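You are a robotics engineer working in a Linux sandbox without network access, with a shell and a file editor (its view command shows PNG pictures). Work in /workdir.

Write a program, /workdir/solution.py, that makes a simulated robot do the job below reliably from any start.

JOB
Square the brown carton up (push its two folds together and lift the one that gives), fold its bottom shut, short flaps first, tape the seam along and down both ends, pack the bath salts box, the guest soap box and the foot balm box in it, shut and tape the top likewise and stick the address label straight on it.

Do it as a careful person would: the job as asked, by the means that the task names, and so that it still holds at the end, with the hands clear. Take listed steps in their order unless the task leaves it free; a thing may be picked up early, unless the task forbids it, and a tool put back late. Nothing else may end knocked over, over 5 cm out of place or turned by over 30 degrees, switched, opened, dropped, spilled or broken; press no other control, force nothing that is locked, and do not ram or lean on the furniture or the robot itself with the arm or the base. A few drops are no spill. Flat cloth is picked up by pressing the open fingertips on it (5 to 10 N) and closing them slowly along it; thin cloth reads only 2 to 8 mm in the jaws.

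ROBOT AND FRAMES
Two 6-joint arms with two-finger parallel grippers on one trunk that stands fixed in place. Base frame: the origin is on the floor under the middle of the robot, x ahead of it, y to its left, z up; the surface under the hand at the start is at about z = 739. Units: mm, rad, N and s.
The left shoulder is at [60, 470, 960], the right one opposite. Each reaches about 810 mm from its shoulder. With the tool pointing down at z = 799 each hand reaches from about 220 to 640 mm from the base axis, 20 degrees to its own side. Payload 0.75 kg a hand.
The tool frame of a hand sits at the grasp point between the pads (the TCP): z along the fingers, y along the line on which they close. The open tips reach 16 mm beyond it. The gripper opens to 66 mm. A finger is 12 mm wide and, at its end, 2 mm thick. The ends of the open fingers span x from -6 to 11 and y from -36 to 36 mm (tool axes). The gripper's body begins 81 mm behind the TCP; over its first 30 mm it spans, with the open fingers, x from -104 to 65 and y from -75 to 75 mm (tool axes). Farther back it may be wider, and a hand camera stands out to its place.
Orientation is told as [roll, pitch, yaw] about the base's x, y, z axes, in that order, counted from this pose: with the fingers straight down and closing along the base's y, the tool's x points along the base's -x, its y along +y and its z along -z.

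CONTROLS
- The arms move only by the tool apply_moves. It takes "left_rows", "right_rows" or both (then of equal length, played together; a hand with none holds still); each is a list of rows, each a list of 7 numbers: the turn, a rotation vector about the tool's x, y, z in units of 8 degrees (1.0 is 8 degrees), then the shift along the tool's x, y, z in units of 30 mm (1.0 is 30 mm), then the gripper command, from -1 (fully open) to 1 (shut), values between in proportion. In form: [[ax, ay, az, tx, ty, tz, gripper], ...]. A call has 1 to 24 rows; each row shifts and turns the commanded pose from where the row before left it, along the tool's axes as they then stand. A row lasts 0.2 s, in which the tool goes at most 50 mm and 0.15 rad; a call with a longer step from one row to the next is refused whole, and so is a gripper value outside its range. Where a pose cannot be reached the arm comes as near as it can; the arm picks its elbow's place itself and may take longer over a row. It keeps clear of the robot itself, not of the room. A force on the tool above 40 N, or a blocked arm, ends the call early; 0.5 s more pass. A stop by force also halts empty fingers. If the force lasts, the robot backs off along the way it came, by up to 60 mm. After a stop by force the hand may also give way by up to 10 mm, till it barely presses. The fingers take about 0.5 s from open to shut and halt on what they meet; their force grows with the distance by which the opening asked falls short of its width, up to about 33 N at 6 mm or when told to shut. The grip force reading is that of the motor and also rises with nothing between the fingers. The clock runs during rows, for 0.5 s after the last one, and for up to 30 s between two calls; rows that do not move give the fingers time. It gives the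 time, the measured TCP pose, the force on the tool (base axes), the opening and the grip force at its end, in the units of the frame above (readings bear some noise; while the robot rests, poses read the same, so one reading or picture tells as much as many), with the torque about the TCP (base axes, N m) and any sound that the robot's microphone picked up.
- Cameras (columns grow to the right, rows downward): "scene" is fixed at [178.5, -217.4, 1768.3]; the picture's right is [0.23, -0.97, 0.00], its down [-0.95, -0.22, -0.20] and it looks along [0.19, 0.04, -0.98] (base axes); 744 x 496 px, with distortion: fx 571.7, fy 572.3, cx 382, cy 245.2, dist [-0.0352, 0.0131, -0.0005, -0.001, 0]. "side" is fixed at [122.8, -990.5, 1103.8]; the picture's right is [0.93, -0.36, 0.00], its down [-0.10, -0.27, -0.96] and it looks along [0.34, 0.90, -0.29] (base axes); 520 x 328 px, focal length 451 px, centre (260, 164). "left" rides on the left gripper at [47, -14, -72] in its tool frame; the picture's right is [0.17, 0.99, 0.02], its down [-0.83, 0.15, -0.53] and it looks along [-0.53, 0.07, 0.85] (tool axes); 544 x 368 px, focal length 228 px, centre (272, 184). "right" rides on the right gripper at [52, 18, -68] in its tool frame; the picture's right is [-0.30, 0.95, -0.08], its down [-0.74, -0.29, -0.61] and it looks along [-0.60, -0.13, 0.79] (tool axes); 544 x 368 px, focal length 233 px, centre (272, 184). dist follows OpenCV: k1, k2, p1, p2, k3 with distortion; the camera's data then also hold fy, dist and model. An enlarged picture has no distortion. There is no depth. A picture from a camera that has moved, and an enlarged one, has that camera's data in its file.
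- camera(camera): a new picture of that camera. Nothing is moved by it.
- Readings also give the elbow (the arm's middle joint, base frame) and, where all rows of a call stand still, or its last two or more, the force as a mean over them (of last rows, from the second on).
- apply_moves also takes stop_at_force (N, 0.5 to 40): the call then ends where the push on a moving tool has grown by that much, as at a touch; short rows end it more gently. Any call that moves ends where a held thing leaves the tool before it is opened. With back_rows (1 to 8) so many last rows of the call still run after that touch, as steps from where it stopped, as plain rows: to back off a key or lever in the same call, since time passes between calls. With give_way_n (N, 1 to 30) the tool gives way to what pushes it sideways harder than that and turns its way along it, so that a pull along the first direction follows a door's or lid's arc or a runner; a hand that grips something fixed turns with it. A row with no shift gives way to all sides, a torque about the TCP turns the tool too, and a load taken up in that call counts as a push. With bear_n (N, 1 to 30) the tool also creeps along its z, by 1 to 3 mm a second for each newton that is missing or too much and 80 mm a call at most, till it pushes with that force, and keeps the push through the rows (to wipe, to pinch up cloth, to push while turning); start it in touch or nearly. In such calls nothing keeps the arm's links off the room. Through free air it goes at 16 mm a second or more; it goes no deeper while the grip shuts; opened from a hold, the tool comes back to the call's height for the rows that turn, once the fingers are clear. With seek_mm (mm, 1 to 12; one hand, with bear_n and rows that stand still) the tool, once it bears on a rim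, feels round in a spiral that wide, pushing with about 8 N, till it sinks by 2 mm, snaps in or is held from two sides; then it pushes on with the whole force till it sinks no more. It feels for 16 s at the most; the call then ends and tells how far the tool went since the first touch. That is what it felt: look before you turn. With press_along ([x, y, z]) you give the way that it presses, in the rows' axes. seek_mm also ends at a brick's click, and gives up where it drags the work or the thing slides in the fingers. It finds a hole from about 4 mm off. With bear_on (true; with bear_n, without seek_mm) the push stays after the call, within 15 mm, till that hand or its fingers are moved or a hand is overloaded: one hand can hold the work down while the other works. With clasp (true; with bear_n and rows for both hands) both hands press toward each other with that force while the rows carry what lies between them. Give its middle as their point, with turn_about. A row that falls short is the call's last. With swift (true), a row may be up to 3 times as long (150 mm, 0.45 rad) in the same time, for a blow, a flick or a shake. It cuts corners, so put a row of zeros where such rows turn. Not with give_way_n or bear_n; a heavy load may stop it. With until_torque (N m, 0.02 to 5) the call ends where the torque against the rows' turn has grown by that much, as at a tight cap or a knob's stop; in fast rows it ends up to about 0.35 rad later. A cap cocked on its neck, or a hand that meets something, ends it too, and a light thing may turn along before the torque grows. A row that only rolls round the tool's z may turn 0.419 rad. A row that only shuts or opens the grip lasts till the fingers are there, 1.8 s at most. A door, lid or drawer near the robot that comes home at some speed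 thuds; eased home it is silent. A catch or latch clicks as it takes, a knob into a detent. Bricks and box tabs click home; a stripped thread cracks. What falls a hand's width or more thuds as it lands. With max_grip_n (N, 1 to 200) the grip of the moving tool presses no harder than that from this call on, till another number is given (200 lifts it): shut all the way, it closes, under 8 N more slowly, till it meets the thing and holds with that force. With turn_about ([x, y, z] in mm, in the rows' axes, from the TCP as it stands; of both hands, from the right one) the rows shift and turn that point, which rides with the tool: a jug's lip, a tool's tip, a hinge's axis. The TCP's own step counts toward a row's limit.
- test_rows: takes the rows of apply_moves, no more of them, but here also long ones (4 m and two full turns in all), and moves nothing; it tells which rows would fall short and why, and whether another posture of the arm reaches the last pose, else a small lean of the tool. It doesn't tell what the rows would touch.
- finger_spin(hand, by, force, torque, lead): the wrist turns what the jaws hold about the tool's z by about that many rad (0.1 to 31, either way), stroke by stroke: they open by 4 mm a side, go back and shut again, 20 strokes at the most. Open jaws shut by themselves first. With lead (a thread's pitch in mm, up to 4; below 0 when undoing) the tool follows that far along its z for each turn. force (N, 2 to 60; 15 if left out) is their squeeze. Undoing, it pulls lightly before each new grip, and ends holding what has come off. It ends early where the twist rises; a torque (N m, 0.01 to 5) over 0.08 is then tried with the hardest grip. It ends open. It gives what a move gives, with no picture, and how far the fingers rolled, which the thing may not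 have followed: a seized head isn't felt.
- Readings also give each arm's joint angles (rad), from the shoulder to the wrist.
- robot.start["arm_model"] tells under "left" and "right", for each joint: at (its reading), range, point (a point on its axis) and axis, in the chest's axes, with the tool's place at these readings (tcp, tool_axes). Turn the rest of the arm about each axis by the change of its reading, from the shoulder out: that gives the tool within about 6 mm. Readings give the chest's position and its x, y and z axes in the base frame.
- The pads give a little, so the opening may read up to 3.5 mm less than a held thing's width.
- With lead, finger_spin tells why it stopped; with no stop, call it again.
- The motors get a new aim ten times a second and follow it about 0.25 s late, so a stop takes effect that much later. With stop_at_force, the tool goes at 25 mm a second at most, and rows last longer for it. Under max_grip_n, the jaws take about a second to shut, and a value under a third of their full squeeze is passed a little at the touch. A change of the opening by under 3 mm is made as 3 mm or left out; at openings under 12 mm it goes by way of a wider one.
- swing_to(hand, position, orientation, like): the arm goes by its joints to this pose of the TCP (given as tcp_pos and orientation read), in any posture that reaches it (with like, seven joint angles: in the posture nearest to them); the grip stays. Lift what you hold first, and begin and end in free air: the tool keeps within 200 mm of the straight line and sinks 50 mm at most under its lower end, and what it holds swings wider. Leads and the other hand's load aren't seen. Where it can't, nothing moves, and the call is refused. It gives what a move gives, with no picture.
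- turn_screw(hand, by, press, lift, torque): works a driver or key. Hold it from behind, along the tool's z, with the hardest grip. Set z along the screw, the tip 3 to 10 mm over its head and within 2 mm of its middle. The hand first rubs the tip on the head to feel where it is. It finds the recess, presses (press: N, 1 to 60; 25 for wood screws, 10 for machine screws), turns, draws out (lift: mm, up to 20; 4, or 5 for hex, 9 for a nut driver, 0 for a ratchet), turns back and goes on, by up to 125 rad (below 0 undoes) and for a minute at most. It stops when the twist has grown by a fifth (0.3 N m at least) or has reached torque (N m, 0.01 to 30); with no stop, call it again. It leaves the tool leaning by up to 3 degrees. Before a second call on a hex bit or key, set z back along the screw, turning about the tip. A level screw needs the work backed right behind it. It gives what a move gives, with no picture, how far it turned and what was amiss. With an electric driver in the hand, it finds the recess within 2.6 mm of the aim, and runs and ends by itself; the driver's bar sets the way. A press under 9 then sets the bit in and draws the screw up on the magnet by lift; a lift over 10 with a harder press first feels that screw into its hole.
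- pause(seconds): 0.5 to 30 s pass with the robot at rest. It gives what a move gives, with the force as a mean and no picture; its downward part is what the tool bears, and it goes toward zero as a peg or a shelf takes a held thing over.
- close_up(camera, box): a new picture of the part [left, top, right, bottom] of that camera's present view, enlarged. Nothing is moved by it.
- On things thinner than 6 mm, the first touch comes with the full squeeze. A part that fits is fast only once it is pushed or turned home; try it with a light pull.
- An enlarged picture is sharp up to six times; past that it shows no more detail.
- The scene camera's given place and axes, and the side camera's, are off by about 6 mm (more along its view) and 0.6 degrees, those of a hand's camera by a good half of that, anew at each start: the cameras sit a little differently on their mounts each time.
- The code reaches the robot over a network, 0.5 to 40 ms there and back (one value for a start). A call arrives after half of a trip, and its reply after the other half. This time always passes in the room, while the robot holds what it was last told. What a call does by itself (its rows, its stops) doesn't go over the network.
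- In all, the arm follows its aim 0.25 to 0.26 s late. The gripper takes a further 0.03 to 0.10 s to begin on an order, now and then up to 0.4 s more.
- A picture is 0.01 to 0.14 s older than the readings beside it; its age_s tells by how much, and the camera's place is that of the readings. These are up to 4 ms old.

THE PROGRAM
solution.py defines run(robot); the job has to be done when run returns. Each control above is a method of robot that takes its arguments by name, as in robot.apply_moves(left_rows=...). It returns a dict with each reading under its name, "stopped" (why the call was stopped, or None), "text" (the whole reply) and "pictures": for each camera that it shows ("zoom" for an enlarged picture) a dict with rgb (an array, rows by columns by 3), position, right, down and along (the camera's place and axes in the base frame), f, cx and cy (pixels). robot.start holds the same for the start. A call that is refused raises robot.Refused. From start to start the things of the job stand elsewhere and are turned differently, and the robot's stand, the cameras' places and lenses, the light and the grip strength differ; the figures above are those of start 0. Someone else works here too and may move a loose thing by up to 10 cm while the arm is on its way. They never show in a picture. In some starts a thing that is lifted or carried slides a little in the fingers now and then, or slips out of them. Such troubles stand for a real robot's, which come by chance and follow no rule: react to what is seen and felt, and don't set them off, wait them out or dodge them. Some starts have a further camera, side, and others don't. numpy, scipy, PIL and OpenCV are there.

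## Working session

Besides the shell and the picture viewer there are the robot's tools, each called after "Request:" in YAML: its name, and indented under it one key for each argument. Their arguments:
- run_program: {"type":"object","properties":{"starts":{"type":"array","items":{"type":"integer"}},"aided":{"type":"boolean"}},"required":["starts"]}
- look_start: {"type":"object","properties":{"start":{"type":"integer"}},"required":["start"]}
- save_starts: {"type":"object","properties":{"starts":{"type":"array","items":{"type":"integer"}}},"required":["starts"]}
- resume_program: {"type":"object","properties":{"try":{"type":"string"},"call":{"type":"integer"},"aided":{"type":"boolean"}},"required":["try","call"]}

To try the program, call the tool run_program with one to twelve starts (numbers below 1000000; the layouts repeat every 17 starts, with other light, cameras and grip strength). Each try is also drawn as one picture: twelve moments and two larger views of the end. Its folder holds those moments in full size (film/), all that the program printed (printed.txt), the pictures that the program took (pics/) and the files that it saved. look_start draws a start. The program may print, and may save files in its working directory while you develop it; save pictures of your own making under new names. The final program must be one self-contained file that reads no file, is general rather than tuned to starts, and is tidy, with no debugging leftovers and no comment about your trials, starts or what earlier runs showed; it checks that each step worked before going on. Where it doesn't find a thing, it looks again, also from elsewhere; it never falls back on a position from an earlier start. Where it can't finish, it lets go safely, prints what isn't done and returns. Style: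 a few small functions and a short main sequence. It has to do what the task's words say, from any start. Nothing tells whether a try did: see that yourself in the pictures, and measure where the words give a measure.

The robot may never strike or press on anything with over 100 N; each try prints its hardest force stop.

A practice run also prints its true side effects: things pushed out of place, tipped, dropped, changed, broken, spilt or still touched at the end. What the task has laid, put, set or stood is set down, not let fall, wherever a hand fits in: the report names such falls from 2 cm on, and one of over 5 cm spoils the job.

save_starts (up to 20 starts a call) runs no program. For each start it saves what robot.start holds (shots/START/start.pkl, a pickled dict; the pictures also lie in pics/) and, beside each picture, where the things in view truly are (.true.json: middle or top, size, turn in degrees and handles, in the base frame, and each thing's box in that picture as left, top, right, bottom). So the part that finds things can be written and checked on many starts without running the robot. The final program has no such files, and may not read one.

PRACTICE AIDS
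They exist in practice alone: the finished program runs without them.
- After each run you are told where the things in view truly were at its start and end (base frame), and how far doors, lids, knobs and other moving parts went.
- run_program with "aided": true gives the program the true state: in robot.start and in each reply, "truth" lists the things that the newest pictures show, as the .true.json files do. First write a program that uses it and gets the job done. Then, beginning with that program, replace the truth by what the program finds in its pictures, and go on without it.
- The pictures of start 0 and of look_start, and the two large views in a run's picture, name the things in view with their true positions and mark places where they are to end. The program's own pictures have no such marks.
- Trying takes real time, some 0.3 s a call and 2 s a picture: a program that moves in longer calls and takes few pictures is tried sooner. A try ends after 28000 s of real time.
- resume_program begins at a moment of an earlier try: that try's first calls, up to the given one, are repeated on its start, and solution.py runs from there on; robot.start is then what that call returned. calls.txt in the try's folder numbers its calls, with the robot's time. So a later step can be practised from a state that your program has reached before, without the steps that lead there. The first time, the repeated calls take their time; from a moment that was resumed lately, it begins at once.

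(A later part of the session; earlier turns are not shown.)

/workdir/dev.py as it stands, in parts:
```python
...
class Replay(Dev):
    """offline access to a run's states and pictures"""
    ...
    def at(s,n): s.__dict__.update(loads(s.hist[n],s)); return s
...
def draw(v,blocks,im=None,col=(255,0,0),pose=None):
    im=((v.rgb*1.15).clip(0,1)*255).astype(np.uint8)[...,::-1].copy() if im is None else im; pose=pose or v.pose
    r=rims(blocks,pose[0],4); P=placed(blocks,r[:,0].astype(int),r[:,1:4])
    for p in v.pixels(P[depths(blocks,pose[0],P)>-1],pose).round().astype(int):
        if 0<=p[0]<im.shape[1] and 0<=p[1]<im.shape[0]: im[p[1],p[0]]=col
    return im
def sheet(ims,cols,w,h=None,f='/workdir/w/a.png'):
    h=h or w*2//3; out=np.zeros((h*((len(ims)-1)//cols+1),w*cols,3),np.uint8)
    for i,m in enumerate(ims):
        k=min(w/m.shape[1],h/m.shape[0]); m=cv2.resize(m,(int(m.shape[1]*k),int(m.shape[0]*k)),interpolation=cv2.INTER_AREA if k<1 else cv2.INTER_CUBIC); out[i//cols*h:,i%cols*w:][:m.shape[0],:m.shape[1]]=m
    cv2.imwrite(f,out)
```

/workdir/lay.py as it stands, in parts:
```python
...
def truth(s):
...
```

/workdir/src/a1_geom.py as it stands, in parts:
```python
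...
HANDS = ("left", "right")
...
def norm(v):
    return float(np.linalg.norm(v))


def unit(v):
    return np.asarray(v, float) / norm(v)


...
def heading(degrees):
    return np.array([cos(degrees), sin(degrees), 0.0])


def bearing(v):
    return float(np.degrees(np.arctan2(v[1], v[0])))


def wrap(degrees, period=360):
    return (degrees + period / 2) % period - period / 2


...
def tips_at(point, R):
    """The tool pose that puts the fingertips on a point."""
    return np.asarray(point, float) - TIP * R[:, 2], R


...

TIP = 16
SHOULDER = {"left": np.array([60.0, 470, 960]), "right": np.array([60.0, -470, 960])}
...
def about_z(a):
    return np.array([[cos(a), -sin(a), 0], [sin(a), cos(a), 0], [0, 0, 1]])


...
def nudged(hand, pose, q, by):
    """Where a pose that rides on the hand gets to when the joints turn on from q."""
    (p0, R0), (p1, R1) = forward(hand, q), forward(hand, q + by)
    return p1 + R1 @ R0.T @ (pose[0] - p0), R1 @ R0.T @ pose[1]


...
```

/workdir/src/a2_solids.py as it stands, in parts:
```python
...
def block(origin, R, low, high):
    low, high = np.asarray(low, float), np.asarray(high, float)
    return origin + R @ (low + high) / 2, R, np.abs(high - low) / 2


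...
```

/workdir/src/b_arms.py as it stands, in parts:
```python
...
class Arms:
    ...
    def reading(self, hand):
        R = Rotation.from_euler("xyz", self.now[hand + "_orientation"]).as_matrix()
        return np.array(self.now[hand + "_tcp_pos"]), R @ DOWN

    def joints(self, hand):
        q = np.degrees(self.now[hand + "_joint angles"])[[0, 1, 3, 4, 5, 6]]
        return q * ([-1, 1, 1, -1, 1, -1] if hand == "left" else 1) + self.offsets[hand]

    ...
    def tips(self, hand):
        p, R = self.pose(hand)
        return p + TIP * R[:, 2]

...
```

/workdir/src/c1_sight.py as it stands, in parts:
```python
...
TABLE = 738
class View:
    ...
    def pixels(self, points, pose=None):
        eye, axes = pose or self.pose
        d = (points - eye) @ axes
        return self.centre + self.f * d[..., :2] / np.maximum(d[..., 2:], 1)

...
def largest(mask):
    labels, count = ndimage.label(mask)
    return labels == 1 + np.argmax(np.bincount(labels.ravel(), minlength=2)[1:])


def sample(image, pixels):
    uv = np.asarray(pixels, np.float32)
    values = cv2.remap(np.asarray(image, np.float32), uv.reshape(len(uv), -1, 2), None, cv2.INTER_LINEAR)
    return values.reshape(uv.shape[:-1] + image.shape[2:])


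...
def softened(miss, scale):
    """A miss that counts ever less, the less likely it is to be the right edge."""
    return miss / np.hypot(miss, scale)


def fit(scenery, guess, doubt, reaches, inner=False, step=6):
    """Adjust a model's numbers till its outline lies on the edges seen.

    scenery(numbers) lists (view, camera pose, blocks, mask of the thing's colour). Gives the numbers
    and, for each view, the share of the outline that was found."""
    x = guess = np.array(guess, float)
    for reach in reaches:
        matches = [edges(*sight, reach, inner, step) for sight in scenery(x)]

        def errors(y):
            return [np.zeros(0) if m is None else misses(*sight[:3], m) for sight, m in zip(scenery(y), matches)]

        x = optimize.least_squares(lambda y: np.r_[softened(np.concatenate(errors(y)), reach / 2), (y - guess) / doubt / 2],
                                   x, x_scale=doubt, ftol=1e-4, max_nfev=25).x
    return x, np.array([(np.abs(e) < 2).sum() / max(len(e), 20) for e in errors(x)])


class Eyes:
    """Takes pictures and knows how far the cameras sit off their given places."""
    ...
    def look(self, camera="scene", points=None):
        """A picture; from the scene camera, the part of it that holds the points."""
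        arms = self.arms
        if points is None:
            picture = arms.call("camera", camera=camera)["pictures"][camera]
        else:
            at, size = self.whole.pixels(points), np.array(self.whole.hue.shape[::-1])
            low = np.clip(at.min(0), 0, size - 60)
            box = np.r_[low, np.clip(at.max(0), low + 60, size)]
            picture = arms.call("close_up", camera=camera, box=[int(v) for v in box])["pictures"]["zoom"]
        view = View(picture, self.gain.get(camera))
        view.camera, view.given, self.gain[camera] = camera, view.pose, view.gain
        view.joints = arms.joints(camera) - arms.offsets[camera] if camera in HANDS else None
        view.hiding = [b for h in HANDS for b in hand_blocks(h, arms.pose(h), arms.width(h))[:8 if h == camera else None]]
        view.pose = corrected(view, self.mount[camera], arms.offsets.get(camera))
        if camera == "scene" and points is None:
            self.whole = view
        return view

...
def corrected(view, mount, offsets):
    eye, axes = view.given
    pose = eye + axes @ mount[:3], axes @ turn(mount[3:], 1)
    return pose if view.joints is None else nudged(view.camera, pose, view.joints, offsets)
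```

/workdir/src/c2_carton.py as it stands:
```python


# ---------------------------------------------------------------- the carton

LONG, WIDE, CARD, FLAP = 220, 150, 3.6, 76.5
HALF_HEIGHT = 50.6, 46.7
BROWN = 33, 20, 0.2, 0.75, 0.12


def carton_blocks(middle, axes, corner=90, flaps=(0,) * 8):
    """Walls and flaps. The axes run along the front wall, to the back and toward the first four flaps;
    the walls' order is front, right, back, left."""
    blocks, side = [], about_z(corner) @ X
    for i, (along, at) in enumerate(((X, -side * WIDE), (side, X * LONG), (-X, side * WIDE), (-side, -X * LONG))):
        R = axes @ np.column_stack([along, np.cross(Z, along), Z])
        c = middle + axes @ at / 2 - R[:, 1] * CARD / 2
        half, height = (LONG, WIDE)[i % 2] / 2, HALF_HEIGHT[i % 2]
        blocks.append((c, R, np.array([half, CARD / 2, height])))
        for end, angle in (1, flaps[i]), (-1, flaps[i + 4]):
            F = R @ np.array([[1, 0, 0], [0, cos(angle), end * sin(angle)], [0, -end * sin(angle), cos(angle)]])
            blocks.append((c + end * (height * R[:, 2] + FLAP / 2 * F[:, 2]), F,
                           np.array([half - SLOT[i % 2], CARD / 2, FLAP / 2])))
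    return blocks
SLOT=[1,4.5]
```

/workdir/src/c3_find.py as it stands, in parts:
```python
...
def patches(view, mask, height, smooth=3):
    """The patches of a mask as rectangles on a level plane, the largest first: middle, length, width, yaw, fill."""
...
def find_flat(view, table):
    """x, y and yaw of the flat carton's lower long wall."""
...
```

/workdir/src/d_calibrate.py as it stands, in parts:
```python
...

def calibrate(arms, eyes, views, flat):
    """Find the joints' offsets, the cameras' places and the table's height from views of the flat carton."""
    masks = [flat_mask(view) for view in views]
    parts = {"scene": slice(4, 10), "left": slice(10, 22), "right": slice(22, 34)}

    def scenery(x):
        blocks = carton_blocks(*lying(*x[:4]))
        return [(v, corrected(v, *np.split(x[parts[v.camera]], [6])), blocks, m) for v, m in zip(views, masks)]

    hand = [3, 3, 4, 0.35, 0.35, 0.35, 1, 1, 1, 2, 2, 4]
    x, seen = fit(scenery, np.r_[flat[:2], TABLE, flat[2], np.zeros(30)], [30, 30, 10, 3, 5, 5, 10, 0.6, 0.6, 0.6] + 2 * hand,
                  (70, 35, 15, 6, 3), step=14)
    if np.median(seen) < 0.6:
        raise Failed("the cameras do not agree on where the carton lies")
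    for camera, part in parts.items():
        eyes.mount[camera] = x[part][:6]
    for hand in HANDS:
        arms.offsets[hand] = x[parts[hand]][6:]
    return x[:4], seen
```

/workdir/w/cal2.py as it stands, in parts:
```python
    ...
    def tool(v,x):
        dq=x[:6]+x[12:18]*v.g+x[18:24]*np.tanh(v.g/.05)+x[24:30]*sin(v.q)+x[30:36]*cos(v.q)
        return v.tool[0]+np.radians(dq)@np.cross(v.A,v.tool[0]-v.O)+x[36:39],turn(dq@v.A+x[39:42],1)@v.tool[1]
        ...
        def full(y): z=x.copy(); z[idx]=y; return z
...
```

View /workdir/w/a.png

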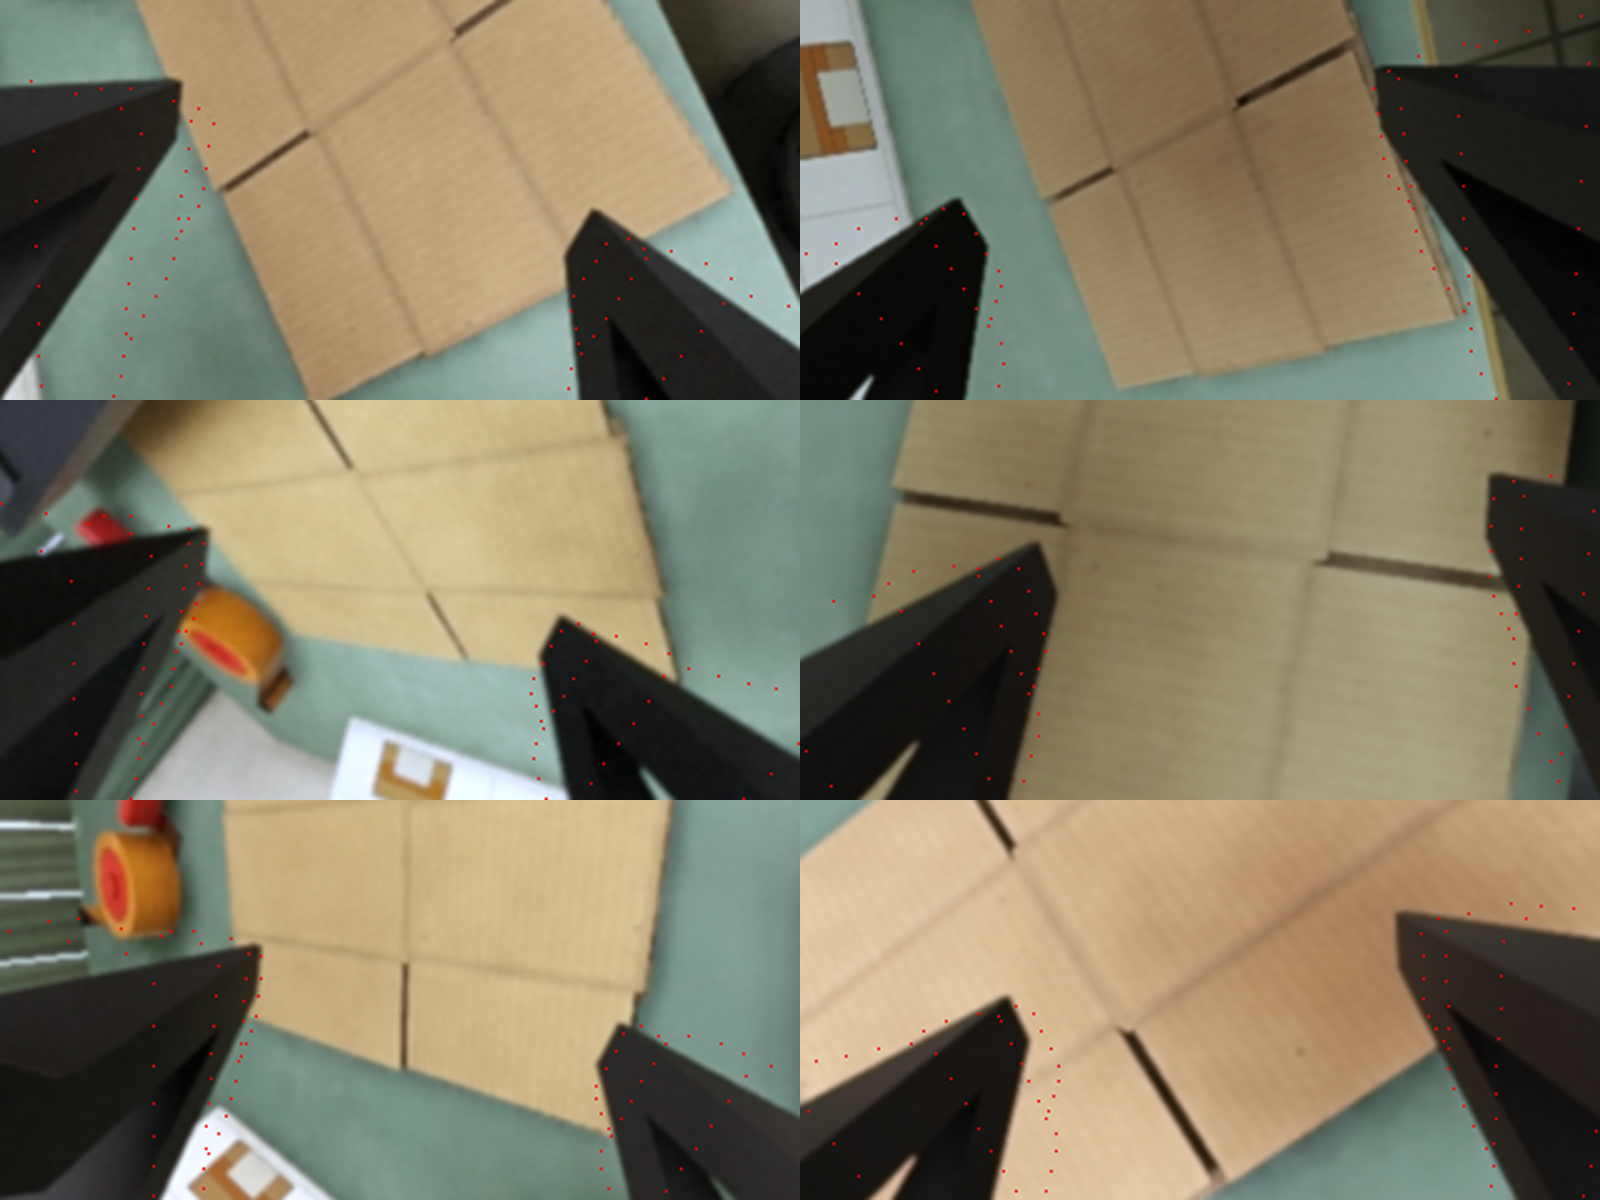

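```bash
cd /workdir && sed -i 's/half - SLOT\[i % 2\]/half - CARD/; /^SLOT=/d' src/c2_carton.py && python3 - <<'E'
s=open('/workdir/src/c1_sight.py').read()
s=s.replace("def fit(scenery, guess, doubt, reaches, inner=False, step=6):","def fit(scenery, guess, doubt, reaches, inner=False, step=6, also=lambda x: []):")
s=s.replace('''        x = optimize.least_squares(lambda y: np.r_[softened(np.concatenate(errors(y)), reach / 2), (y - guess) / doubt / 2],
                                   x, x_scale=doubt, ftol=1e-4, max_nfev=25).x''','''        def costs(y):
            return np.r_[softened(np.concatenate(errors(y)), reach / 2), (y - guess) / doubt, also(y)]

        x = optimize.least_squares(costs, x, x_scale=doubt, ftol=1e-5, max_nfev=30).x''')
s=s.replace('''        view.joints = arms.joints(camera) - arms.offsets[camera] if camera in HANDS else None
''','''        if camera in HANDS:
            view.joints, view.tool = arms.joints(camera) - arms.offsets[camera], arms.reading(camera)
''').replace("return pose if view.joints is None else nudged(view.camera, pose, view.joints, offsets)","return nudged(view.camera, pose, view.joints, offsets) if view.camera in HANDS else pose")
open('/workdir/src/c1_sight.py','w').write(s)
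s=open('/workdir/src/d_calibrate.py').read()
s=s.replace('''def calibrate(''','''def fingertip_gauge(views):
    """Makes a function that tells by how many pixels a camera's mount would misplace the open fingertips."""
    view, gauges = views[0], []
    dark = ndimage.binary_opening(np.max([v.bright for v in views], axis=0) < 0.45, iterations=1)
    labels = ndimage.label(dark[:230])[0]
    for side in 1, -1:
        tip, root, other = (view.tool[0] + np.array(p) * [1, side, 1] @ view.tool[1].T
                            for p in ([[-6, 32, TIP], [6, 32, TIP]], [0, 38, 0], [0, -38, 0]))
        near = np.argwhere(labels)[:, ::-1]
        finger = np.argwhere(labels == labels[tuple(near[np.argmin(((near - view.pixels(root)) ** 2).sum(1))][::-1])])
        ways = np.array([heading(bearing(view.pixels(other) - view.pixels(root)) + side * a)[:2] for a in (0, 30, 55)])
        gauges.append((tip, ways, (finger[:, ::-1] @ ways.T).max(0) + 0.7))
    return lambda mount: np.concatenate([(view.pixels(tip, corrected(view, mount, 0)) @ ways.T).max(0) - seen
                                         for tip, ways, seen in gauges])


def calibrate(''')
s=s.replace('''    hand = [3, 3''','''    gauges = {h: fingertip_gauge([v for v in views if v.camera == h]) for h in HANDS}

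    def fingertips(x):
        return FW * softened(np.concatenate([gauges[h](x[parts[h]][:6]) for h in HANDS]), 15)

    global DBG; DBG=lambda: {h:gauges[h](x[parts[h]][:6]) for h in HANDS}
    hand = [3, 3''').replace("step=14)","step=14, also=fingertips)")+"FW=0\n"
open('/workdir/src/d_calibrate.py','w').write(s)
E
cat > w/cal3.py <<'E'
import sys; sys.path.insert(0,'/workdir')
from dev import *
import dev,lay
dev.FW=float(sys.argv[1])
for s in 0,2,10,11,12,13,20:
    b=Replay(f'057_start{s}'); E=Eyes(b); V=[b.view(E,n) for n in b.pics]; t=lay.truth(s)['brown carton']
    x,seen=calibrate(b,E,V[1:2]+V[4:],find_flat(V[0],TABLE)); print(s,x-[*t['centre'][:2],t['centre'][2]-1.8,t['yaw']],seen.mean().round(2),*dev.DBG().values(),E.mount['left'][:3],E.mount['right'][:3])
E
python3 w/cal3.py 0 & python3 w/cal3.py 30 > w/o.txt; wait; cat w/o.txt
```

```text
0 [-0.7  2.  -0.5 -0.2] 0.94 [ 4.6  1.7 -0.3  7.3  5.9  3. ] [ 0.7 -2.7 -5.   2.8 -0.5 -3.1] [ 2.2 -0.4 -1.1] [-3.4 -0.3 -6.8]
2 [-3.6 -2.  -2.9 -0.3] 0.87 [ 1.5 -3.2 -5.7  4.7 -0.4 -5.2] [ 4.3  1.5 -2.6  2.4 -2.2 -4.3] [ 1.1  2.  -2.2] [ 5.4  0.4 -5.9]
10 [-0.7  1.8 -3.6 -0.6] 0.91 [ 7.3  1.1 -3.3  7.   1.4 -3.4] [ 1.2  0.5 -0.9  4.9  1.6 -0.5] [-1.8  0.9  1.9] [ 0.1 -2.7 -0.8]
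11 [ 3.   2.7 -1.2 -0.6] 0.69 [ -1.1  -7.1 -10.    3.3  -2.8  -7.6] [ 3.  -1.7 -5.3  1.2 -4.5 -7.1] [-1.1 -3.  -0.4] [-1.2  0.8 -4.8]
12 [5.8 1.9 6.1 0.3] 0.93 [7.  4.5 1.  6.9 4.3 0.9] [ 0.8 -2.9 -5.3  5.  -0.1 -3.4] [ 4.6  3.7 -2.9] [-1.2 -0.5  0.7]
13 [ 4.6  3.3 -0.5 -0.1] 0.95 [ 4.3  0.4 -2.3  2.9 -0.3 -2.9] [ 4.6 -0.2 -4.4  4.4  0.2 -2.8] [ 0.9 -2.7 -5.1] [-2.4  0.7  2.3]
20 [ 0.6 -0.5 -2.3 -0.5] 0.94 [5.6 4.3 2.5 2.7 2.2 1.3] [ 4.3 -0.6 -4.5  1.  -3.5 -5.5] [ 1.2  2.  -5.4] [ 5.  -0.4  0.9]
0 [-0.1  1.8 -1.3 -0.3] 0.93 [ 1.1 -0.5 -0.5  0.5  0.1 -0.1] [ 0.9  0.1 -0.5  0.9  0.2 -0.3] [3.9 0.3 5.9] [-2.1  2.1 -5.2]
2 [-1.3 -2.3 -4.3 -0.5] 0.83 [ 0.7 -0.3 -0.1  0.5  0.1 -0.5] [ 0.5  0.5 -0.5  1.2 -0.5 -0.3] [0.5 6.  1.4] [ 4.4  3.3 -2. ]
10 [ 0.9 -0.8 -4.4 -0.6] 0.88 [ 1.2 -0.5 -0.   0.8 -0.2 -0. ] [ 0.6  0.5 -0.1  1.5 -0.1 -0.2] [-2.2  3.2  8.6] [ 0.5 -2.   2.2]
11 [ 3.3  1.9  0.8 -1.2] 0.65 [ 1.  -0.1 -0.4  0.8  0.2 -0.4] [ 0.4  0.   0.1  0.9 -0.4 -0.2] [-1.1  2.7 -0.3] [-1.4  4.3 -2.9]
12 [ 8.7 -0.3  6.1  0.1] 0.9 [ 0.7  0.  -0.3  0.6  0.  -0.2] [ 0.7  0.1 -0.1  1.1 -0.2 -0.2] [4.1 4.5 5.7] [0.3 2.  3.3]
13 [ 6.3  2.9 -1.2 -0.1] 0.92 [ 1.2 -0.2 -0.4  0.7 -0.  -0.2] [ 1.   0.3 -0.4  1.1 -0.   0.1] [-0.1 -0.5 -0.7] [-1.7  3.3  6.5]
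20 [ 2.9 -3.2 -2.2 -0.8] 0.91 [ 0.8 -0.1 -0.2  0.6  0.1 -0.1] [ 0.8  0.  -0.3  0.9 -0.2 -0.1] [1.  1.8 0.3] [4.9 3.1 3.4]
```

```bash
cd /workdir && python3 - <<'E'
s=open('/workdir/src/d_calibrate.py').read()
s=s.replace("[[-6, 32, TIP], [6, 32, TIP]]","[[-3, 33.5, 16], [9.4, 33.5, 16]]").replace("FW * softened","15 * softened").replace("FW=0\n","").replace("    global DBG; DBG=lambda: {h:gauges[h](x[parts[h]][:6]) for h in HANDS}\n","")
open('/workdir/src/d_calibrate.py','w').write(s)
s=open('/workdir/src/a1_geom.py').read().replace("- TIP * R[:, 2], R","- R @ TIP, R").replace("TIP = 16","TIP = np.array([2.5, 0, 16])"); open('/workdir/src/a1_geom.py','w').write(s)
s=open('/workdir/src/b_arms.py').read().replace("p + TIP * R[:, 2]","p + R @ TIP"); open('/workdir/src/b_arms.py','w').write(s)
E
python3 - <<'E'
import sys; sys.path.insert(0,'/workdir')
from dev import *
import lay
ims=[]
for s in 0,2,10,11,12,13,20:
    b=Replay(f'057_start{s}'); E=Eyes(b); t=lay.truth(s)['brown carton']; o=[]
    for i in 0,4,12:
        v=b.view(E,b.pics[i]); P=v.pixels(np.array(t['centre'])+np.random.uniform(-90,90,(300,3))*[1,1,0]+75*heading(t['yaw'])); k=sample(v.bright,P)>.3
        o.append([round(float(np.median(sample(x,P)[k])),2) for x in(v.hue,v.vivid,v.bright)])
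    print(s,*o)
    if s in(11,12,20): ims+=[(b.view(E,b.pics[i]).rgb.clip(0,1)*255).astype(np.uint8)[...,::-1] for i in(2,3)]
print([i.shape for i in ims]); sheet(ims[::2]+ims[1::2],3,520,480)
E
```

```text
0 [43.8, 0.35, 0.55] [40.94, 0.43, 0.6] [44.65, 0.33, 0.54]
2 [24.06, 0.37, 0.63] [27.65, 0.4, 0.71] [28.03, 0.31, 0.66]
10 [43.19, 0.29, 0.6] [45.95, 0.29, 0.63] [38.28, 0.36, 0.68]
11 [43.05, 0.39, 0.51] [47.78, 0.31, 0.59] [49.91, 0.27, 0.54]
12 [35.4, 0.39, 0.55] [37.35, 0.36, 0.56] [37.06, 0.36, 0.53]
13 [35.74, 0.44, 0.54] [35.28, 0.38, 0.62] [33.84, 0.35, 0.63]
20 [30.98, 0.45, 0.7] [42.11, 0.34, 0.66] [40.21, 0.33, 0.63]
[(500, 744, 3), (500, 744, 3), (500, 744, 3), (500, 744, 3), (500, 744, 3), (500, 744, 3)]
```

View /workdir/w/a.png

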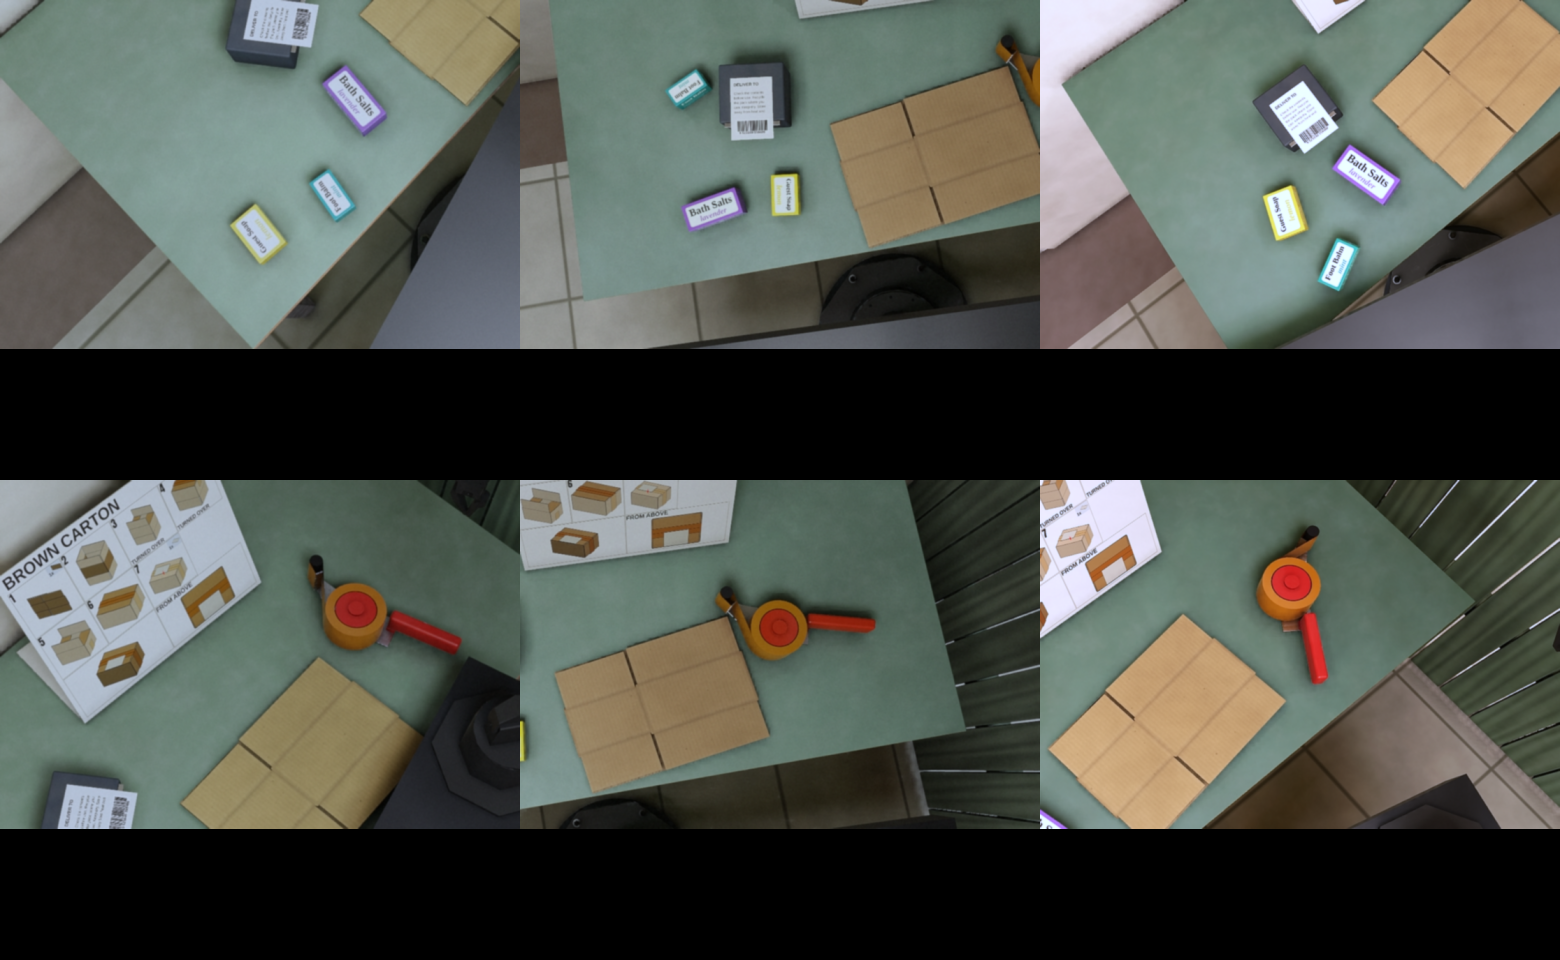

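```bash
cd /workdir && sed -i 's/^BROWN = .*/BROWN = 38, 28, 0.16, 0.62, 0.12/' src/c2_carton.py && python3 - <<'E'
import sys; sys.path.insert(0,'/workdir')
from dev import *
import lay
print({tuple(t['size']) for s in range(34) for k,t in lay.truth(s).items() if k in('red tape gun','label feeder','address label')})
ims=[]; CAL={}
for s in 0,2,10,11,12,13,20:
    b=Replay(f'057_start{s}'); E=Eyes(b); V=[b.view(E,n) for n in b.pics]; t=lay.truth(s)['brown carton']
    x,seen=calibrate(b,E,V[1:2]+V[4:],find_flat(V[0],TABLE)); d=x[:3]-[*t['centre'][:2],t['centre'][2]-1.8]; CAL[s]=x,d,b.offsets,E.mount,E.gain; print(s,d,seen.mean().round(2),end=';')
    if s in(0,13):
        g=b.at(40).truth['red tape gun']; v=b.view(E,b.pics[3]); G=np.stack([*np.meshgrid(np.arange(-170,170,.5),np.arange(80,-80,-.5)),np.full((320,680),22)],-1)@about_z(g['yaw']).T+g['centre']+d
        im=(sample(v.rgb,v.pixels(G))*400).clip(0,255).astype(np.uint8)[...,::-1].copy(); im[::40,::4]=255; im[::4,20::40]=255; im[160]=0; im[:,340]=0; ims.append(im)
pickle.dump(CAL,open('w/cal57.pkl','wb')); sheet(ims,2,680,320)
E
```

```text
{(120.0, 118.0, 75.0), (76.0, 114.0, 0.0), (307.0, 125.0, 58.0)}
0 [-0.4  0.7  1. ] 0.93;2 [-4.9 -1.3 -1.9] 0.86;10 [-0.5  1.1 -2.5] 0.92;11 [0.7 3.9 0.9] 0.78;12 [6.3 0.2 5.4] 0.92;13 [ 4.3  3.3 -0.4] 0.94;20 [ 1.4 -2.5 -2.5] 0.94;
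```

View /workdir/w/a.png

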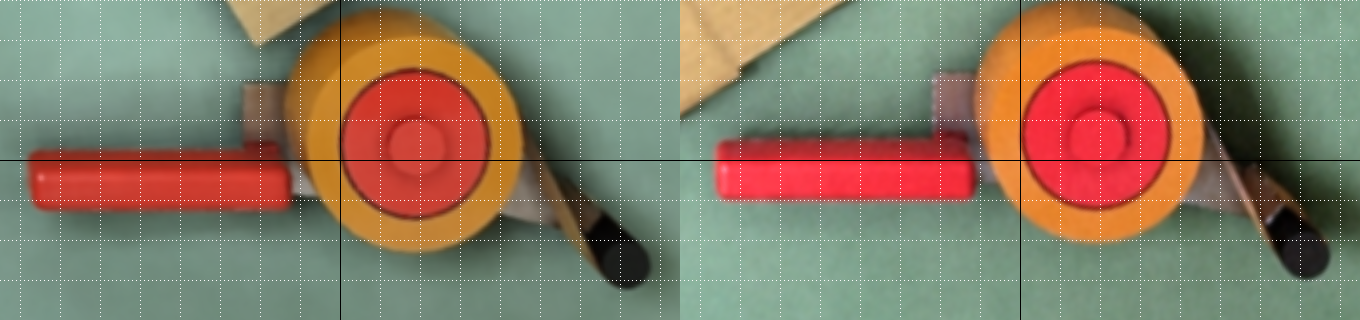

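```bash
cd /workdir
cat >> src/c3_find.py <<'E'


BOXES = {"guest soap": ((58, 16, 0.45, 1, 0.2), (80, 52, 30)),
         "bath salts": ((270, 35, 0.28, 1, 0.1), (110, 52, 40)),
         "foot balm": ((184, 22, 0.4, 1, 0.15), (75, 40, 36))}
RED, AMBER, WHITE, GREEN = (0, 17, 0.5, 1, 0.12), (35, 16, 0.6, 1, 0.12), (0, 180, 0, 0.2, 0), (150, 35, 0.09, 0.36, 0.2)


def filled(view, mask, gap_mm):
    """A mask with the gaps up to some width and the holes in it closed."""
    size = int(gap_mm * view.f / (view.pose[0][2] - TABLE)) | 1
    return ndimage.binary_fill_holes(cv2.morphologyEx(mask.astype(np.uint8), cv2.MORPH_CLOSE,
                                                      cv2.getStructuringElement(cv2.MORPH_ELLIPSE, (size, size))))


def find_box(view, name, floor):
    """A box as a block whose x runs along the longer side of its top; it may lie on any face."""
    colour, size = BOXES[name]
    mask, rated = filled(view, view.mask(colour), 14), []
    for middle, length, width, yaw, _ in patches(view, mask, floor + 20, 1)[:4]:
        for sides in np.array(size)[[[0, 1, 2], [0, 2, 1], [1, 2, 0]]]:
            def box(x):
                return np.r_[x[:2], floor + x[3] * sides[2] / 2], about_z(x[2]), (x[3] * sides + [*x[4:], 0]) / 2

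            if -15 < length - sides[0] < 45 and -12 < width - sides[1] < 45:
                x, seen = fit(lambda x: [(view, view.pose, [box(x)], mask)], [*middle[:2], yaw, 1, 0, 0],
                              [20, 20, 20, 0.08, 1, 1], (14, 7, 3), step=3)
                rated.append((seen[0] - 0.1 * (sides[2] != size[2]) - 2 * max(abs(x[3] - 1) - 0.08, 0), box(x)))
    share, box = max(rated, key=lambda r: r[0], default=(0, None))
    return box if share > 0.55 else None


def disc(pose, middle, radius, low, high, count):
    return [block(pose[0] + pose[1] @ middle, pose[1] @ about_z(180 * i / count),
                  *(np.array([radius, radius * np.tan(np.pi / 2 / count), 0]) * s + z * Z for s, z in ((-1, low), (1, high))))
            for i in range(count)]


ROLL, ROLLER = np.array([38, 9, 0]), np.array([142, -51, 0])


def gun_blocks(pose):
    return ([block(*pose, [-153, -29, -14], [-26, -6, 14]), block(*pose, [80, -63, -29], [154, -5, 29])]
            + disc(pose, ROLL, 53, -29, 29, 4))


def find_gun(view, table):
    """The pose of the tape gun as it lies on its side: x runs from the handle to the roller."""
    mask = view.mask(RED)
    hubs = [p for p in patches(view, mask, table + 53) if abs(p[1] - 74) < 14 and abs(p[2] - 74) < 20]
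    handles = [p for p in patches(view, mask, table + 29) if 70 < p[1] < 160 and 18 < p[2] < 55]
    for hub, handle in itertools.product(hubs, handles):
        def pose(x):
            return np.r_[x[:2], table + 29], about_z(x[2])

        yaw = handle[3] + 180 * (heading(handle[3]) @ (hub[0] - handle[0]) < 0)
        x, seen = fit(lambda x: [(view, view.pose, gun_blocks(pose(x))[:1] + disc(pose(x), ROLL, 37, 23, 25, 9), mask)],
                      [*(hub[0] - about_z(yaw) @ ROLL)[:2], yaw], [20, 20, 10], (12, 5), step=4)
        if seen[0] > 0.45:
            return pose(x)


def label_block(pose):
    return block(*pose, [-57, -38, -0.2], [57, 38, 0.2])


def find_label(view, height):
    """The pose of the address label at a height: x runs along it, away from the robot."""
    size = int(150 * view.f / (view.pose[0][2] - height)) | 1
    blue = view.rgb[..., 2]
    mask = filled(view, (view.vivid < 0.3) & (blue > 0.78 * ndimage.maximum_filter(cv2.medianBlur(blue, 5), size // 3)) & (blue > 0.45)
                  & (blue > 0.93 * view.rgb[..., 1]), 5)
    for middle, length, width, yaw, fill in patches(view, mask, height, 5):
        if abs(length - 114) < 14 and abs(width - 76) < 12 and fill > 0.8:
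            x, seen = fit(lambda x: [(view, view.pose, [label_block((np.r_[x[:2], height], about_z(x[2])))], mask)],
                          [*middle[:2], yaw], [10, 10, 5], (6, 3), step=3)
            return np.r_[x[:2], height], about_z(wrap(x[2], 180))


def find_leaflet(view, table):
    """The standing leaflet as blocks: its foot is the nearest long line with table before it and white behind."""
    green, white, rated = view.mask(GREEN), view.mask(WHITE[:4] + (0.5,)) & ~view.mask(GREEN), []
    for yaw in range(-36, 37, 3):
        grid = np.mgrid[480:900:4, -900:500:10, table:table + 1].T[0] @ about_z(yaw).T
        before, behind = (sample(m, view.pixels(grid + d * heading(yaw))) for m, d in ((green, -8), (white, 8)))
        score = ndimage.uniform_filter1d(before * behind, 42, axis=0, mode="constant") - np.arange(grid.shape[1]) / 400
        rated.append((score.max(), grid.reshape(-1, 3)[score.argmax()], about_z(yaw)))
    score, *foot = max(rated, key=lambda r: r[0])
    return [block(*foot, [d, -215, 0], [193 - d, 215, 2.76 * (d + 32)]) for d in (0, 32, 64) if score > 0.2]


def find_table(view, table):
    """The outline of the part of the table that lies before the robot."""
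    grid = np.mgrid[150:800:4, -720:520:4, table:table + 1].T[0]
    green = ndimage.binary_opening(sample(view.mask(GREEN), view.pixels(grid)) > 0.5, iterations=2)
    return cv2.convexHull(grid[largest(green)][:, :2].astype(np.float32))
E
cat > w/find1.py <<'E'
import sys; sys.path.insert(0,'/workdir')
from dev import *
import lay
CAL=pickle.load(open('w/cal57.pkl','rb')); ims=[]
def err(p,t,d,per=180,dy=0): return '-' if p is None else '?' if t is None else '%.0f,%.0f,%.0f'%(*(p[0]-d-t['centre'])[:2],wrap(bearing(p[1][:,0])-t['yaw']-dy,per))+('/%.0f'%np.abs(2*p[2]-t['size']).max() if len(p)>2 else '')
for s in CAL:
    b=Replay(f'057_start{s}'); E=Eyes(b); x,d,b.offsets,E.mount,E.gain=CAL[s]; V=[b.view(E,n) for n in b.pics[:4]]; T={**lay.truth(s),**b.at(40).truth}; z=x[2]
    for v,g in(V[2],V[3]),(V[0],V[0]):
        B=[find_box(v,k,z) for k in BOXES]; G=find_gun(g,z); L=find_label(v,z+75)
        print(s,*[err(p,T[k+' box'],d) for p,k in zip(B,BOXES)],'gun',err(G,T.get('red tape gun'),d,360),'label',err(L,T['address label'],d,360,90),end=' || ')
    print(); bl=[p for p in B if p]+(gun_blocks(G) if G else [])+([label_block(L)] if L else [])+find_leaflet(v,z); im=draw(v,bl,col=(0,0,255))
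    H=find_table(v,z)[:,0]; cv2.polylines(im,[v.pixels(np.c_[H,z+0*H[:,0]]).astype(int)],True,(255,0,0)); ims.append(im)
sheet(ims[1:],3,520)
E
time python3 w/find1.py
```

```text
0 - -2,1,-0/12 -1,6,-1/6 gun 1,1,0 label -2,-1,-0 || 0 - - - gun 1,1,0 label -2,-1,-0 || 
2 4,-1,-1/1 7,-1,-1/7 3,-3,-3/2 gun -4,2,-0 label 2,-6,-1 || 2 - 3,-3,-2/7 - gun -4,2,-0 label 2,-6,-1 || 
10 - 2,0,-0/0 4,1,0/5 gun -1,2,-1 label 2,-2,-1 || 10 - 1,-0,-0/3 - gun -3,2,-1 label 2,-2,-1 || 
11 - 1,-0,-1/1 3,0,-1/1 gun -5,3,-0 label -0,-2,-1 || 11 - - -0,-1,-4/1 gun -6,2,0 label -0,-2,-1 || 
12 0,-3,0/4 -1,-3,-1/1 0,-1,1/6 gun -1,-0,1 label -3,-0,0 || 12 - - - gun -1,-0,1 label -3,-0,0 || 
13 - -5,1,1/2 -3,0,1/2 gun 4,3,0 label -3,1,0 || 13 - - - gun 4,3,1 label -2,1,0 || 
20 3,1,-0/1 3,1,-0/3 2,3,-1/0 gun -2,0,-1 label 1,-1,-0 || 20 2,4,-3/4 2,1,-1/5 - gun -3,1,-1 label 1,-1,-0 || 
real	0m5.156s
user	0m5.185s
sys	0m0.162s
```

View /workdir/w/a.png

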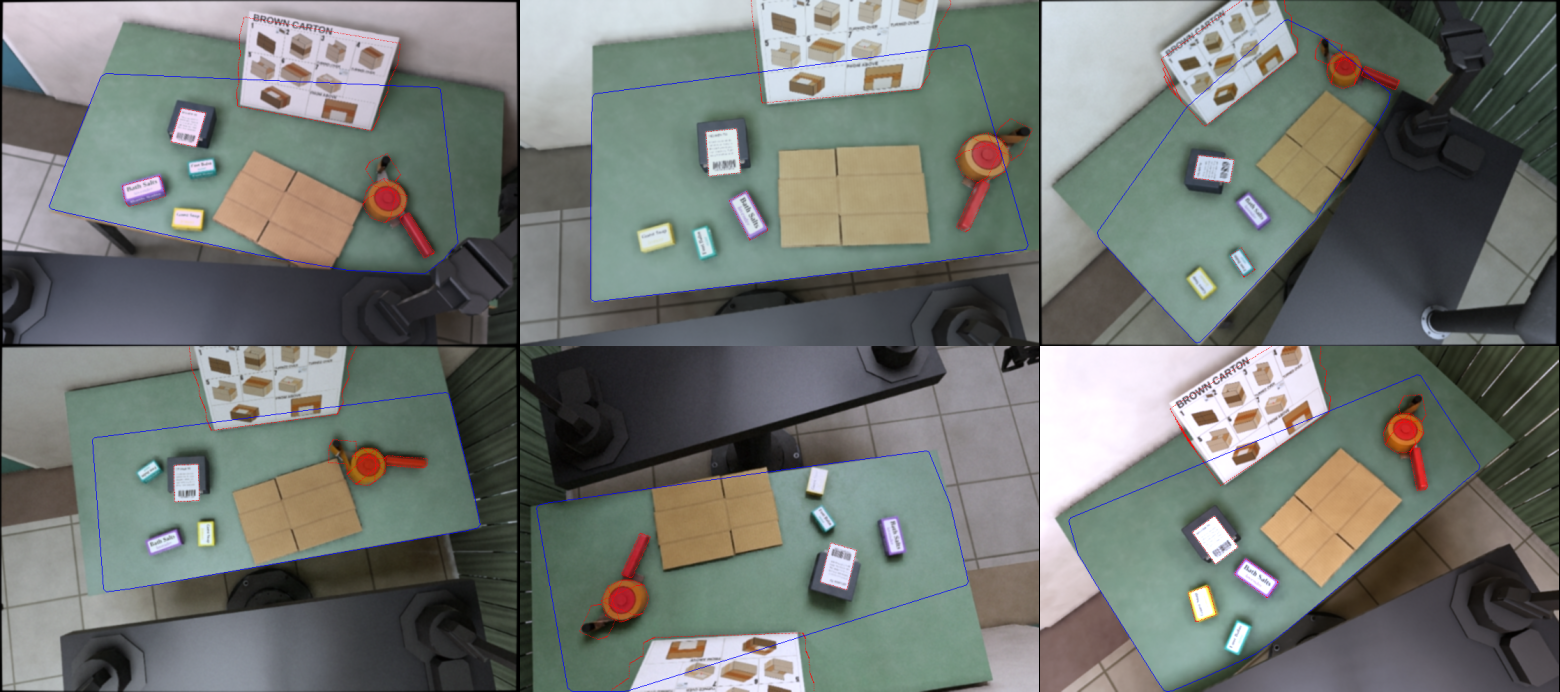

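```bash
cd /workdir && python3 - <<'E'
s=open('/workdir/src/c3_find.py').read()
a=s.index("BOXES ="); e=s.index("RED, AMBER")
s=s[:a]+'''BOXES = {"guest soap": ((72, 24, 0.22, 1, 0.15), (80, 52, 30)),
         "bath salts": ((268, 42, 0.16, 1, 0.1), (110, 52, 40)),
         "foot balm": ((183, 20, 0.3, 1, 0.12), (75, 40, 36))}
'''+s[e:]
s=s.replace('''def find_box(''','''def pale(view):
    """Where the picture shows white paper."""
    blue = view.rgb[..., 2]
    small = cv2.resize(blue, None, fx=1 / 8, fy=1 / 8, interpolation=cv2.INTER_AREA)
    size = min(int(25 * view.f / (view.pose[0][2] - TABLE)), 41)
    return (view.vivid < 0.3) & (blue > 1.18 * cv2.resize(ndimage.percentile_filter(small, 55, size), blue.shape[::-1]))


def find_box(''')
s=s.replace('''    mask, rated = filled(view, view.mask(colour), 14), []
    for middle, length, width, yaw, _ in patches(view, mask, floor + 20, 1)[:4]:''','''    tinted, white, rated = view.mask(colour), filled(view, pale(view), 4), []
    labels, count = ndimage.label(white)
    rings = ndimage.maximum_filter(labels, 3) * ~white
    framed = ndimage.mean(ndimage.binary_dilation(tinted, iterations=2), rings, range(1, count + 1)) > 0.45
    mask = filled(view, tinted | np.r_[False, framed][labels], 5)
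    for middle, length, width, yaw, _ in patches(view, mask, floor + 20, 5)[:6]:''')
a=s.index("    size = int(150"); e=s.index("    for middle, length, width, yaw, fill in patches(view, mask, height, 5)")
s=s[:a]+"    mask = filled(view, pale(view), 5)\n"+s[e:]
open('/workdir/src/c3_find.py','w').write(s)
s=open('/workdir/w/find1.py').read()
s=s[:s.index("    print(); bl=")]+'''    print(); v=V[2]
    for k in BOXES:
        p=find_box(v,k,z); u=v.pixels(np.array(T[k+' box']['centre'])).astype(int); im=draw(v,[p or label_block(L)],col=(0,0,255)); ims.append(im[max(u[1]-50,0):u[1]+50,max(u[0]-50,0):u[0]+50])
sheet(ims[0::3]+ims[1::3]+ims[2::3],7,200,200)
'''
open('/workdir/w/find1.py','w').write(s)
E
python3 w/find1.py | sed 's/gun [^ ]* //g'
```

```text
0 1,-4,-0/5 -2,1,-0/13 -1,6,-1/6 label -2,-1,-0 || 0 - - - label -2,-1,-0 || 
2 4,-1,-1/1 7,-1,-1/7 3,-3,-3/2 label 2,-6,-1 || 2 5,0,-1/3 4,-2,-1/5 1,-2,-1/5 label 2,-6,-1 || 
10 3,-1,-1/2 2,0,-0/1 4,1,0/5 label 2,-2,-1 || 10 3,-1,-1/1 1,-0,-0/0 - label 2,-2,-1 || 
11 4,-0,0/1 1,-0,-1/1 3,0,-1/1 label -0,-2,-1 || 11 3,0,1/1 - - label -0,-2,-1 || 
12 0,-3,0/4 -1,-3,-1/1 -3,6,2/5 label -3,-0,0 || 12 - - 80,490,-25/6 label -3,-0,0 || 
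13 - -5,1,1/1 -3,0,1/2 label -3,1,0 || 13 - -5,0,1/3 3,-3,0/1 label -2,1,0 || 
20 2,1,-0/1 2,1,-0/2 2,3,-1/1 label 1,-1,-0 || 20 2,2,-0/2 2,1,-1/4 - label 1,-1,-0 || 
```

View /workdir/w/a.png

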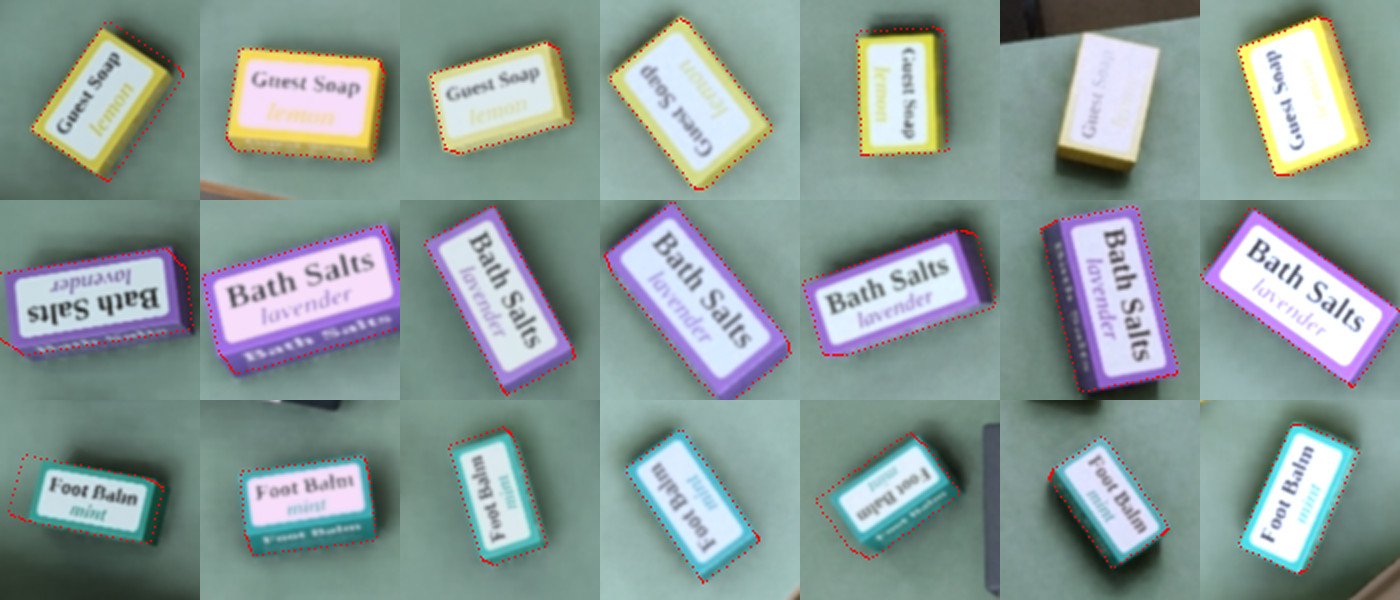

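```bash
cd /workdir && python3 - <<'E'
s=open('/workdir/src/c3_find.py').read()
a=s.index("def find_box("); e=s.index("def disc(")
s=s[:a]+'''def find_box(view, name, floor):
    """A box as a block whose x runs along its top: by the white field in its colour or, on another face, by that alone."""
    colour, size = BOXES[name]
    rated = []
    for middle, length, width, yaw, fill in patches(view, filled(view, pale(view), 6), floor + size[2], 5):
        if 0.74 < length / size[0] < 1.16 and 0.6 < width / size[1] < 1.2 and fill > 0.75:
            near = view.pixels(middle + np.mgrid[-1:1:41j, -1:1:41j, :1].T[0] * [length / 2 + 12, width / 2 + 12, 0] @ about_z(yaw).T)
            votes = {other: sample(view.mask(BOXES[other][0]), near).mean() for other in BOXES}
            rated.append((2 * votes[name] - sum(votes.values()), middle, yaw, size))
    for middle, length, width, yaw, fill in patches(view, filled(view, view.mask(colour) & (view.vivid > 0.4), 6), floor + 30, 5):
        for sides in np.array(size)[[[0, 1, 2], [0, 2, 1]]]:
            slant = np.abs(about_z(yaw).T @ unit(view.pose[0] - middle)) * sides[2]
            off = norm([length, width] - sides[:2] - slant[:2])
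            rated.append((0.03 - off / 700 - (fill < 0.75), middle, yaw, sides))
    vote, middle, yaw, sides = max(rated, key=lambda r: r[0], default=(0,) * 4)
    return (np.r_[middle[:2], floor + sides[2] / 2], about_z(yaw), np.array(sides) / 2) if vote > 0.01 else None


'''+s[e:]
s=s.replace("(72, 24, 0.22, 1, 0.15)","(66, 26, 0.25, 1, 0.25)").replace("(268, 42, 0.16, 1, 0.1)","(268, 35, 0.22, 1, 0.1)").replace("(183, 20, 0.3, 1, 0.12)","(181, 22, 0.32, 1, 0.2)")
open('/workdir/src/c3_find.py','w').write(s)
s=open('/workdir/w/find1.py').read()
s=s[:s.index("    print(); v=V[2]")].replace("+('/%.0f'%np.abs(2*p[2]-t['size']).max() if len(p)>2 else '')","")+"    print()\n"
open('/workdir/w/find1.py','w').write(s)
E
python3 w/find1.py | sed 's/gun [^ ]* label [^ ]*//g'
```

```text
0 -1,-2,-0 -2,-2,0 -1,-2,0  || 0 -1,-2,-0 -2,-2,0 -1,-3,0  || 
2 4,-1,-1 7,-3,-1 4,-3,-1  || 2 4,-1,-2 7,-3,-1 4,-3,-1  || 
10 3,-0,-0 0,3,-0 2,-0,-1  || 10 3,-0,-0 0,2,0 2,-0,-0  || 
11 4,-1,-1 0,0,-1 3,0,-1  || 11 4,-1,-1 0,0,-0 3,0,-1  || 
12 -2,-1,-1 -2,-2,1 -3,-1,0  || 12 -2,-1,-1 -5,-3,1 -3,-0,-1  || 
13 -7,1,0 -4,2,1 -2,-0,0  || 13 -4,1,3 -4,1,1 -2,-0,0  || 
20 3,1,-0 1,0,-0 3,2,-1  || 20 3,1,-0 1,0,-0 2,2,-1  || 
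```

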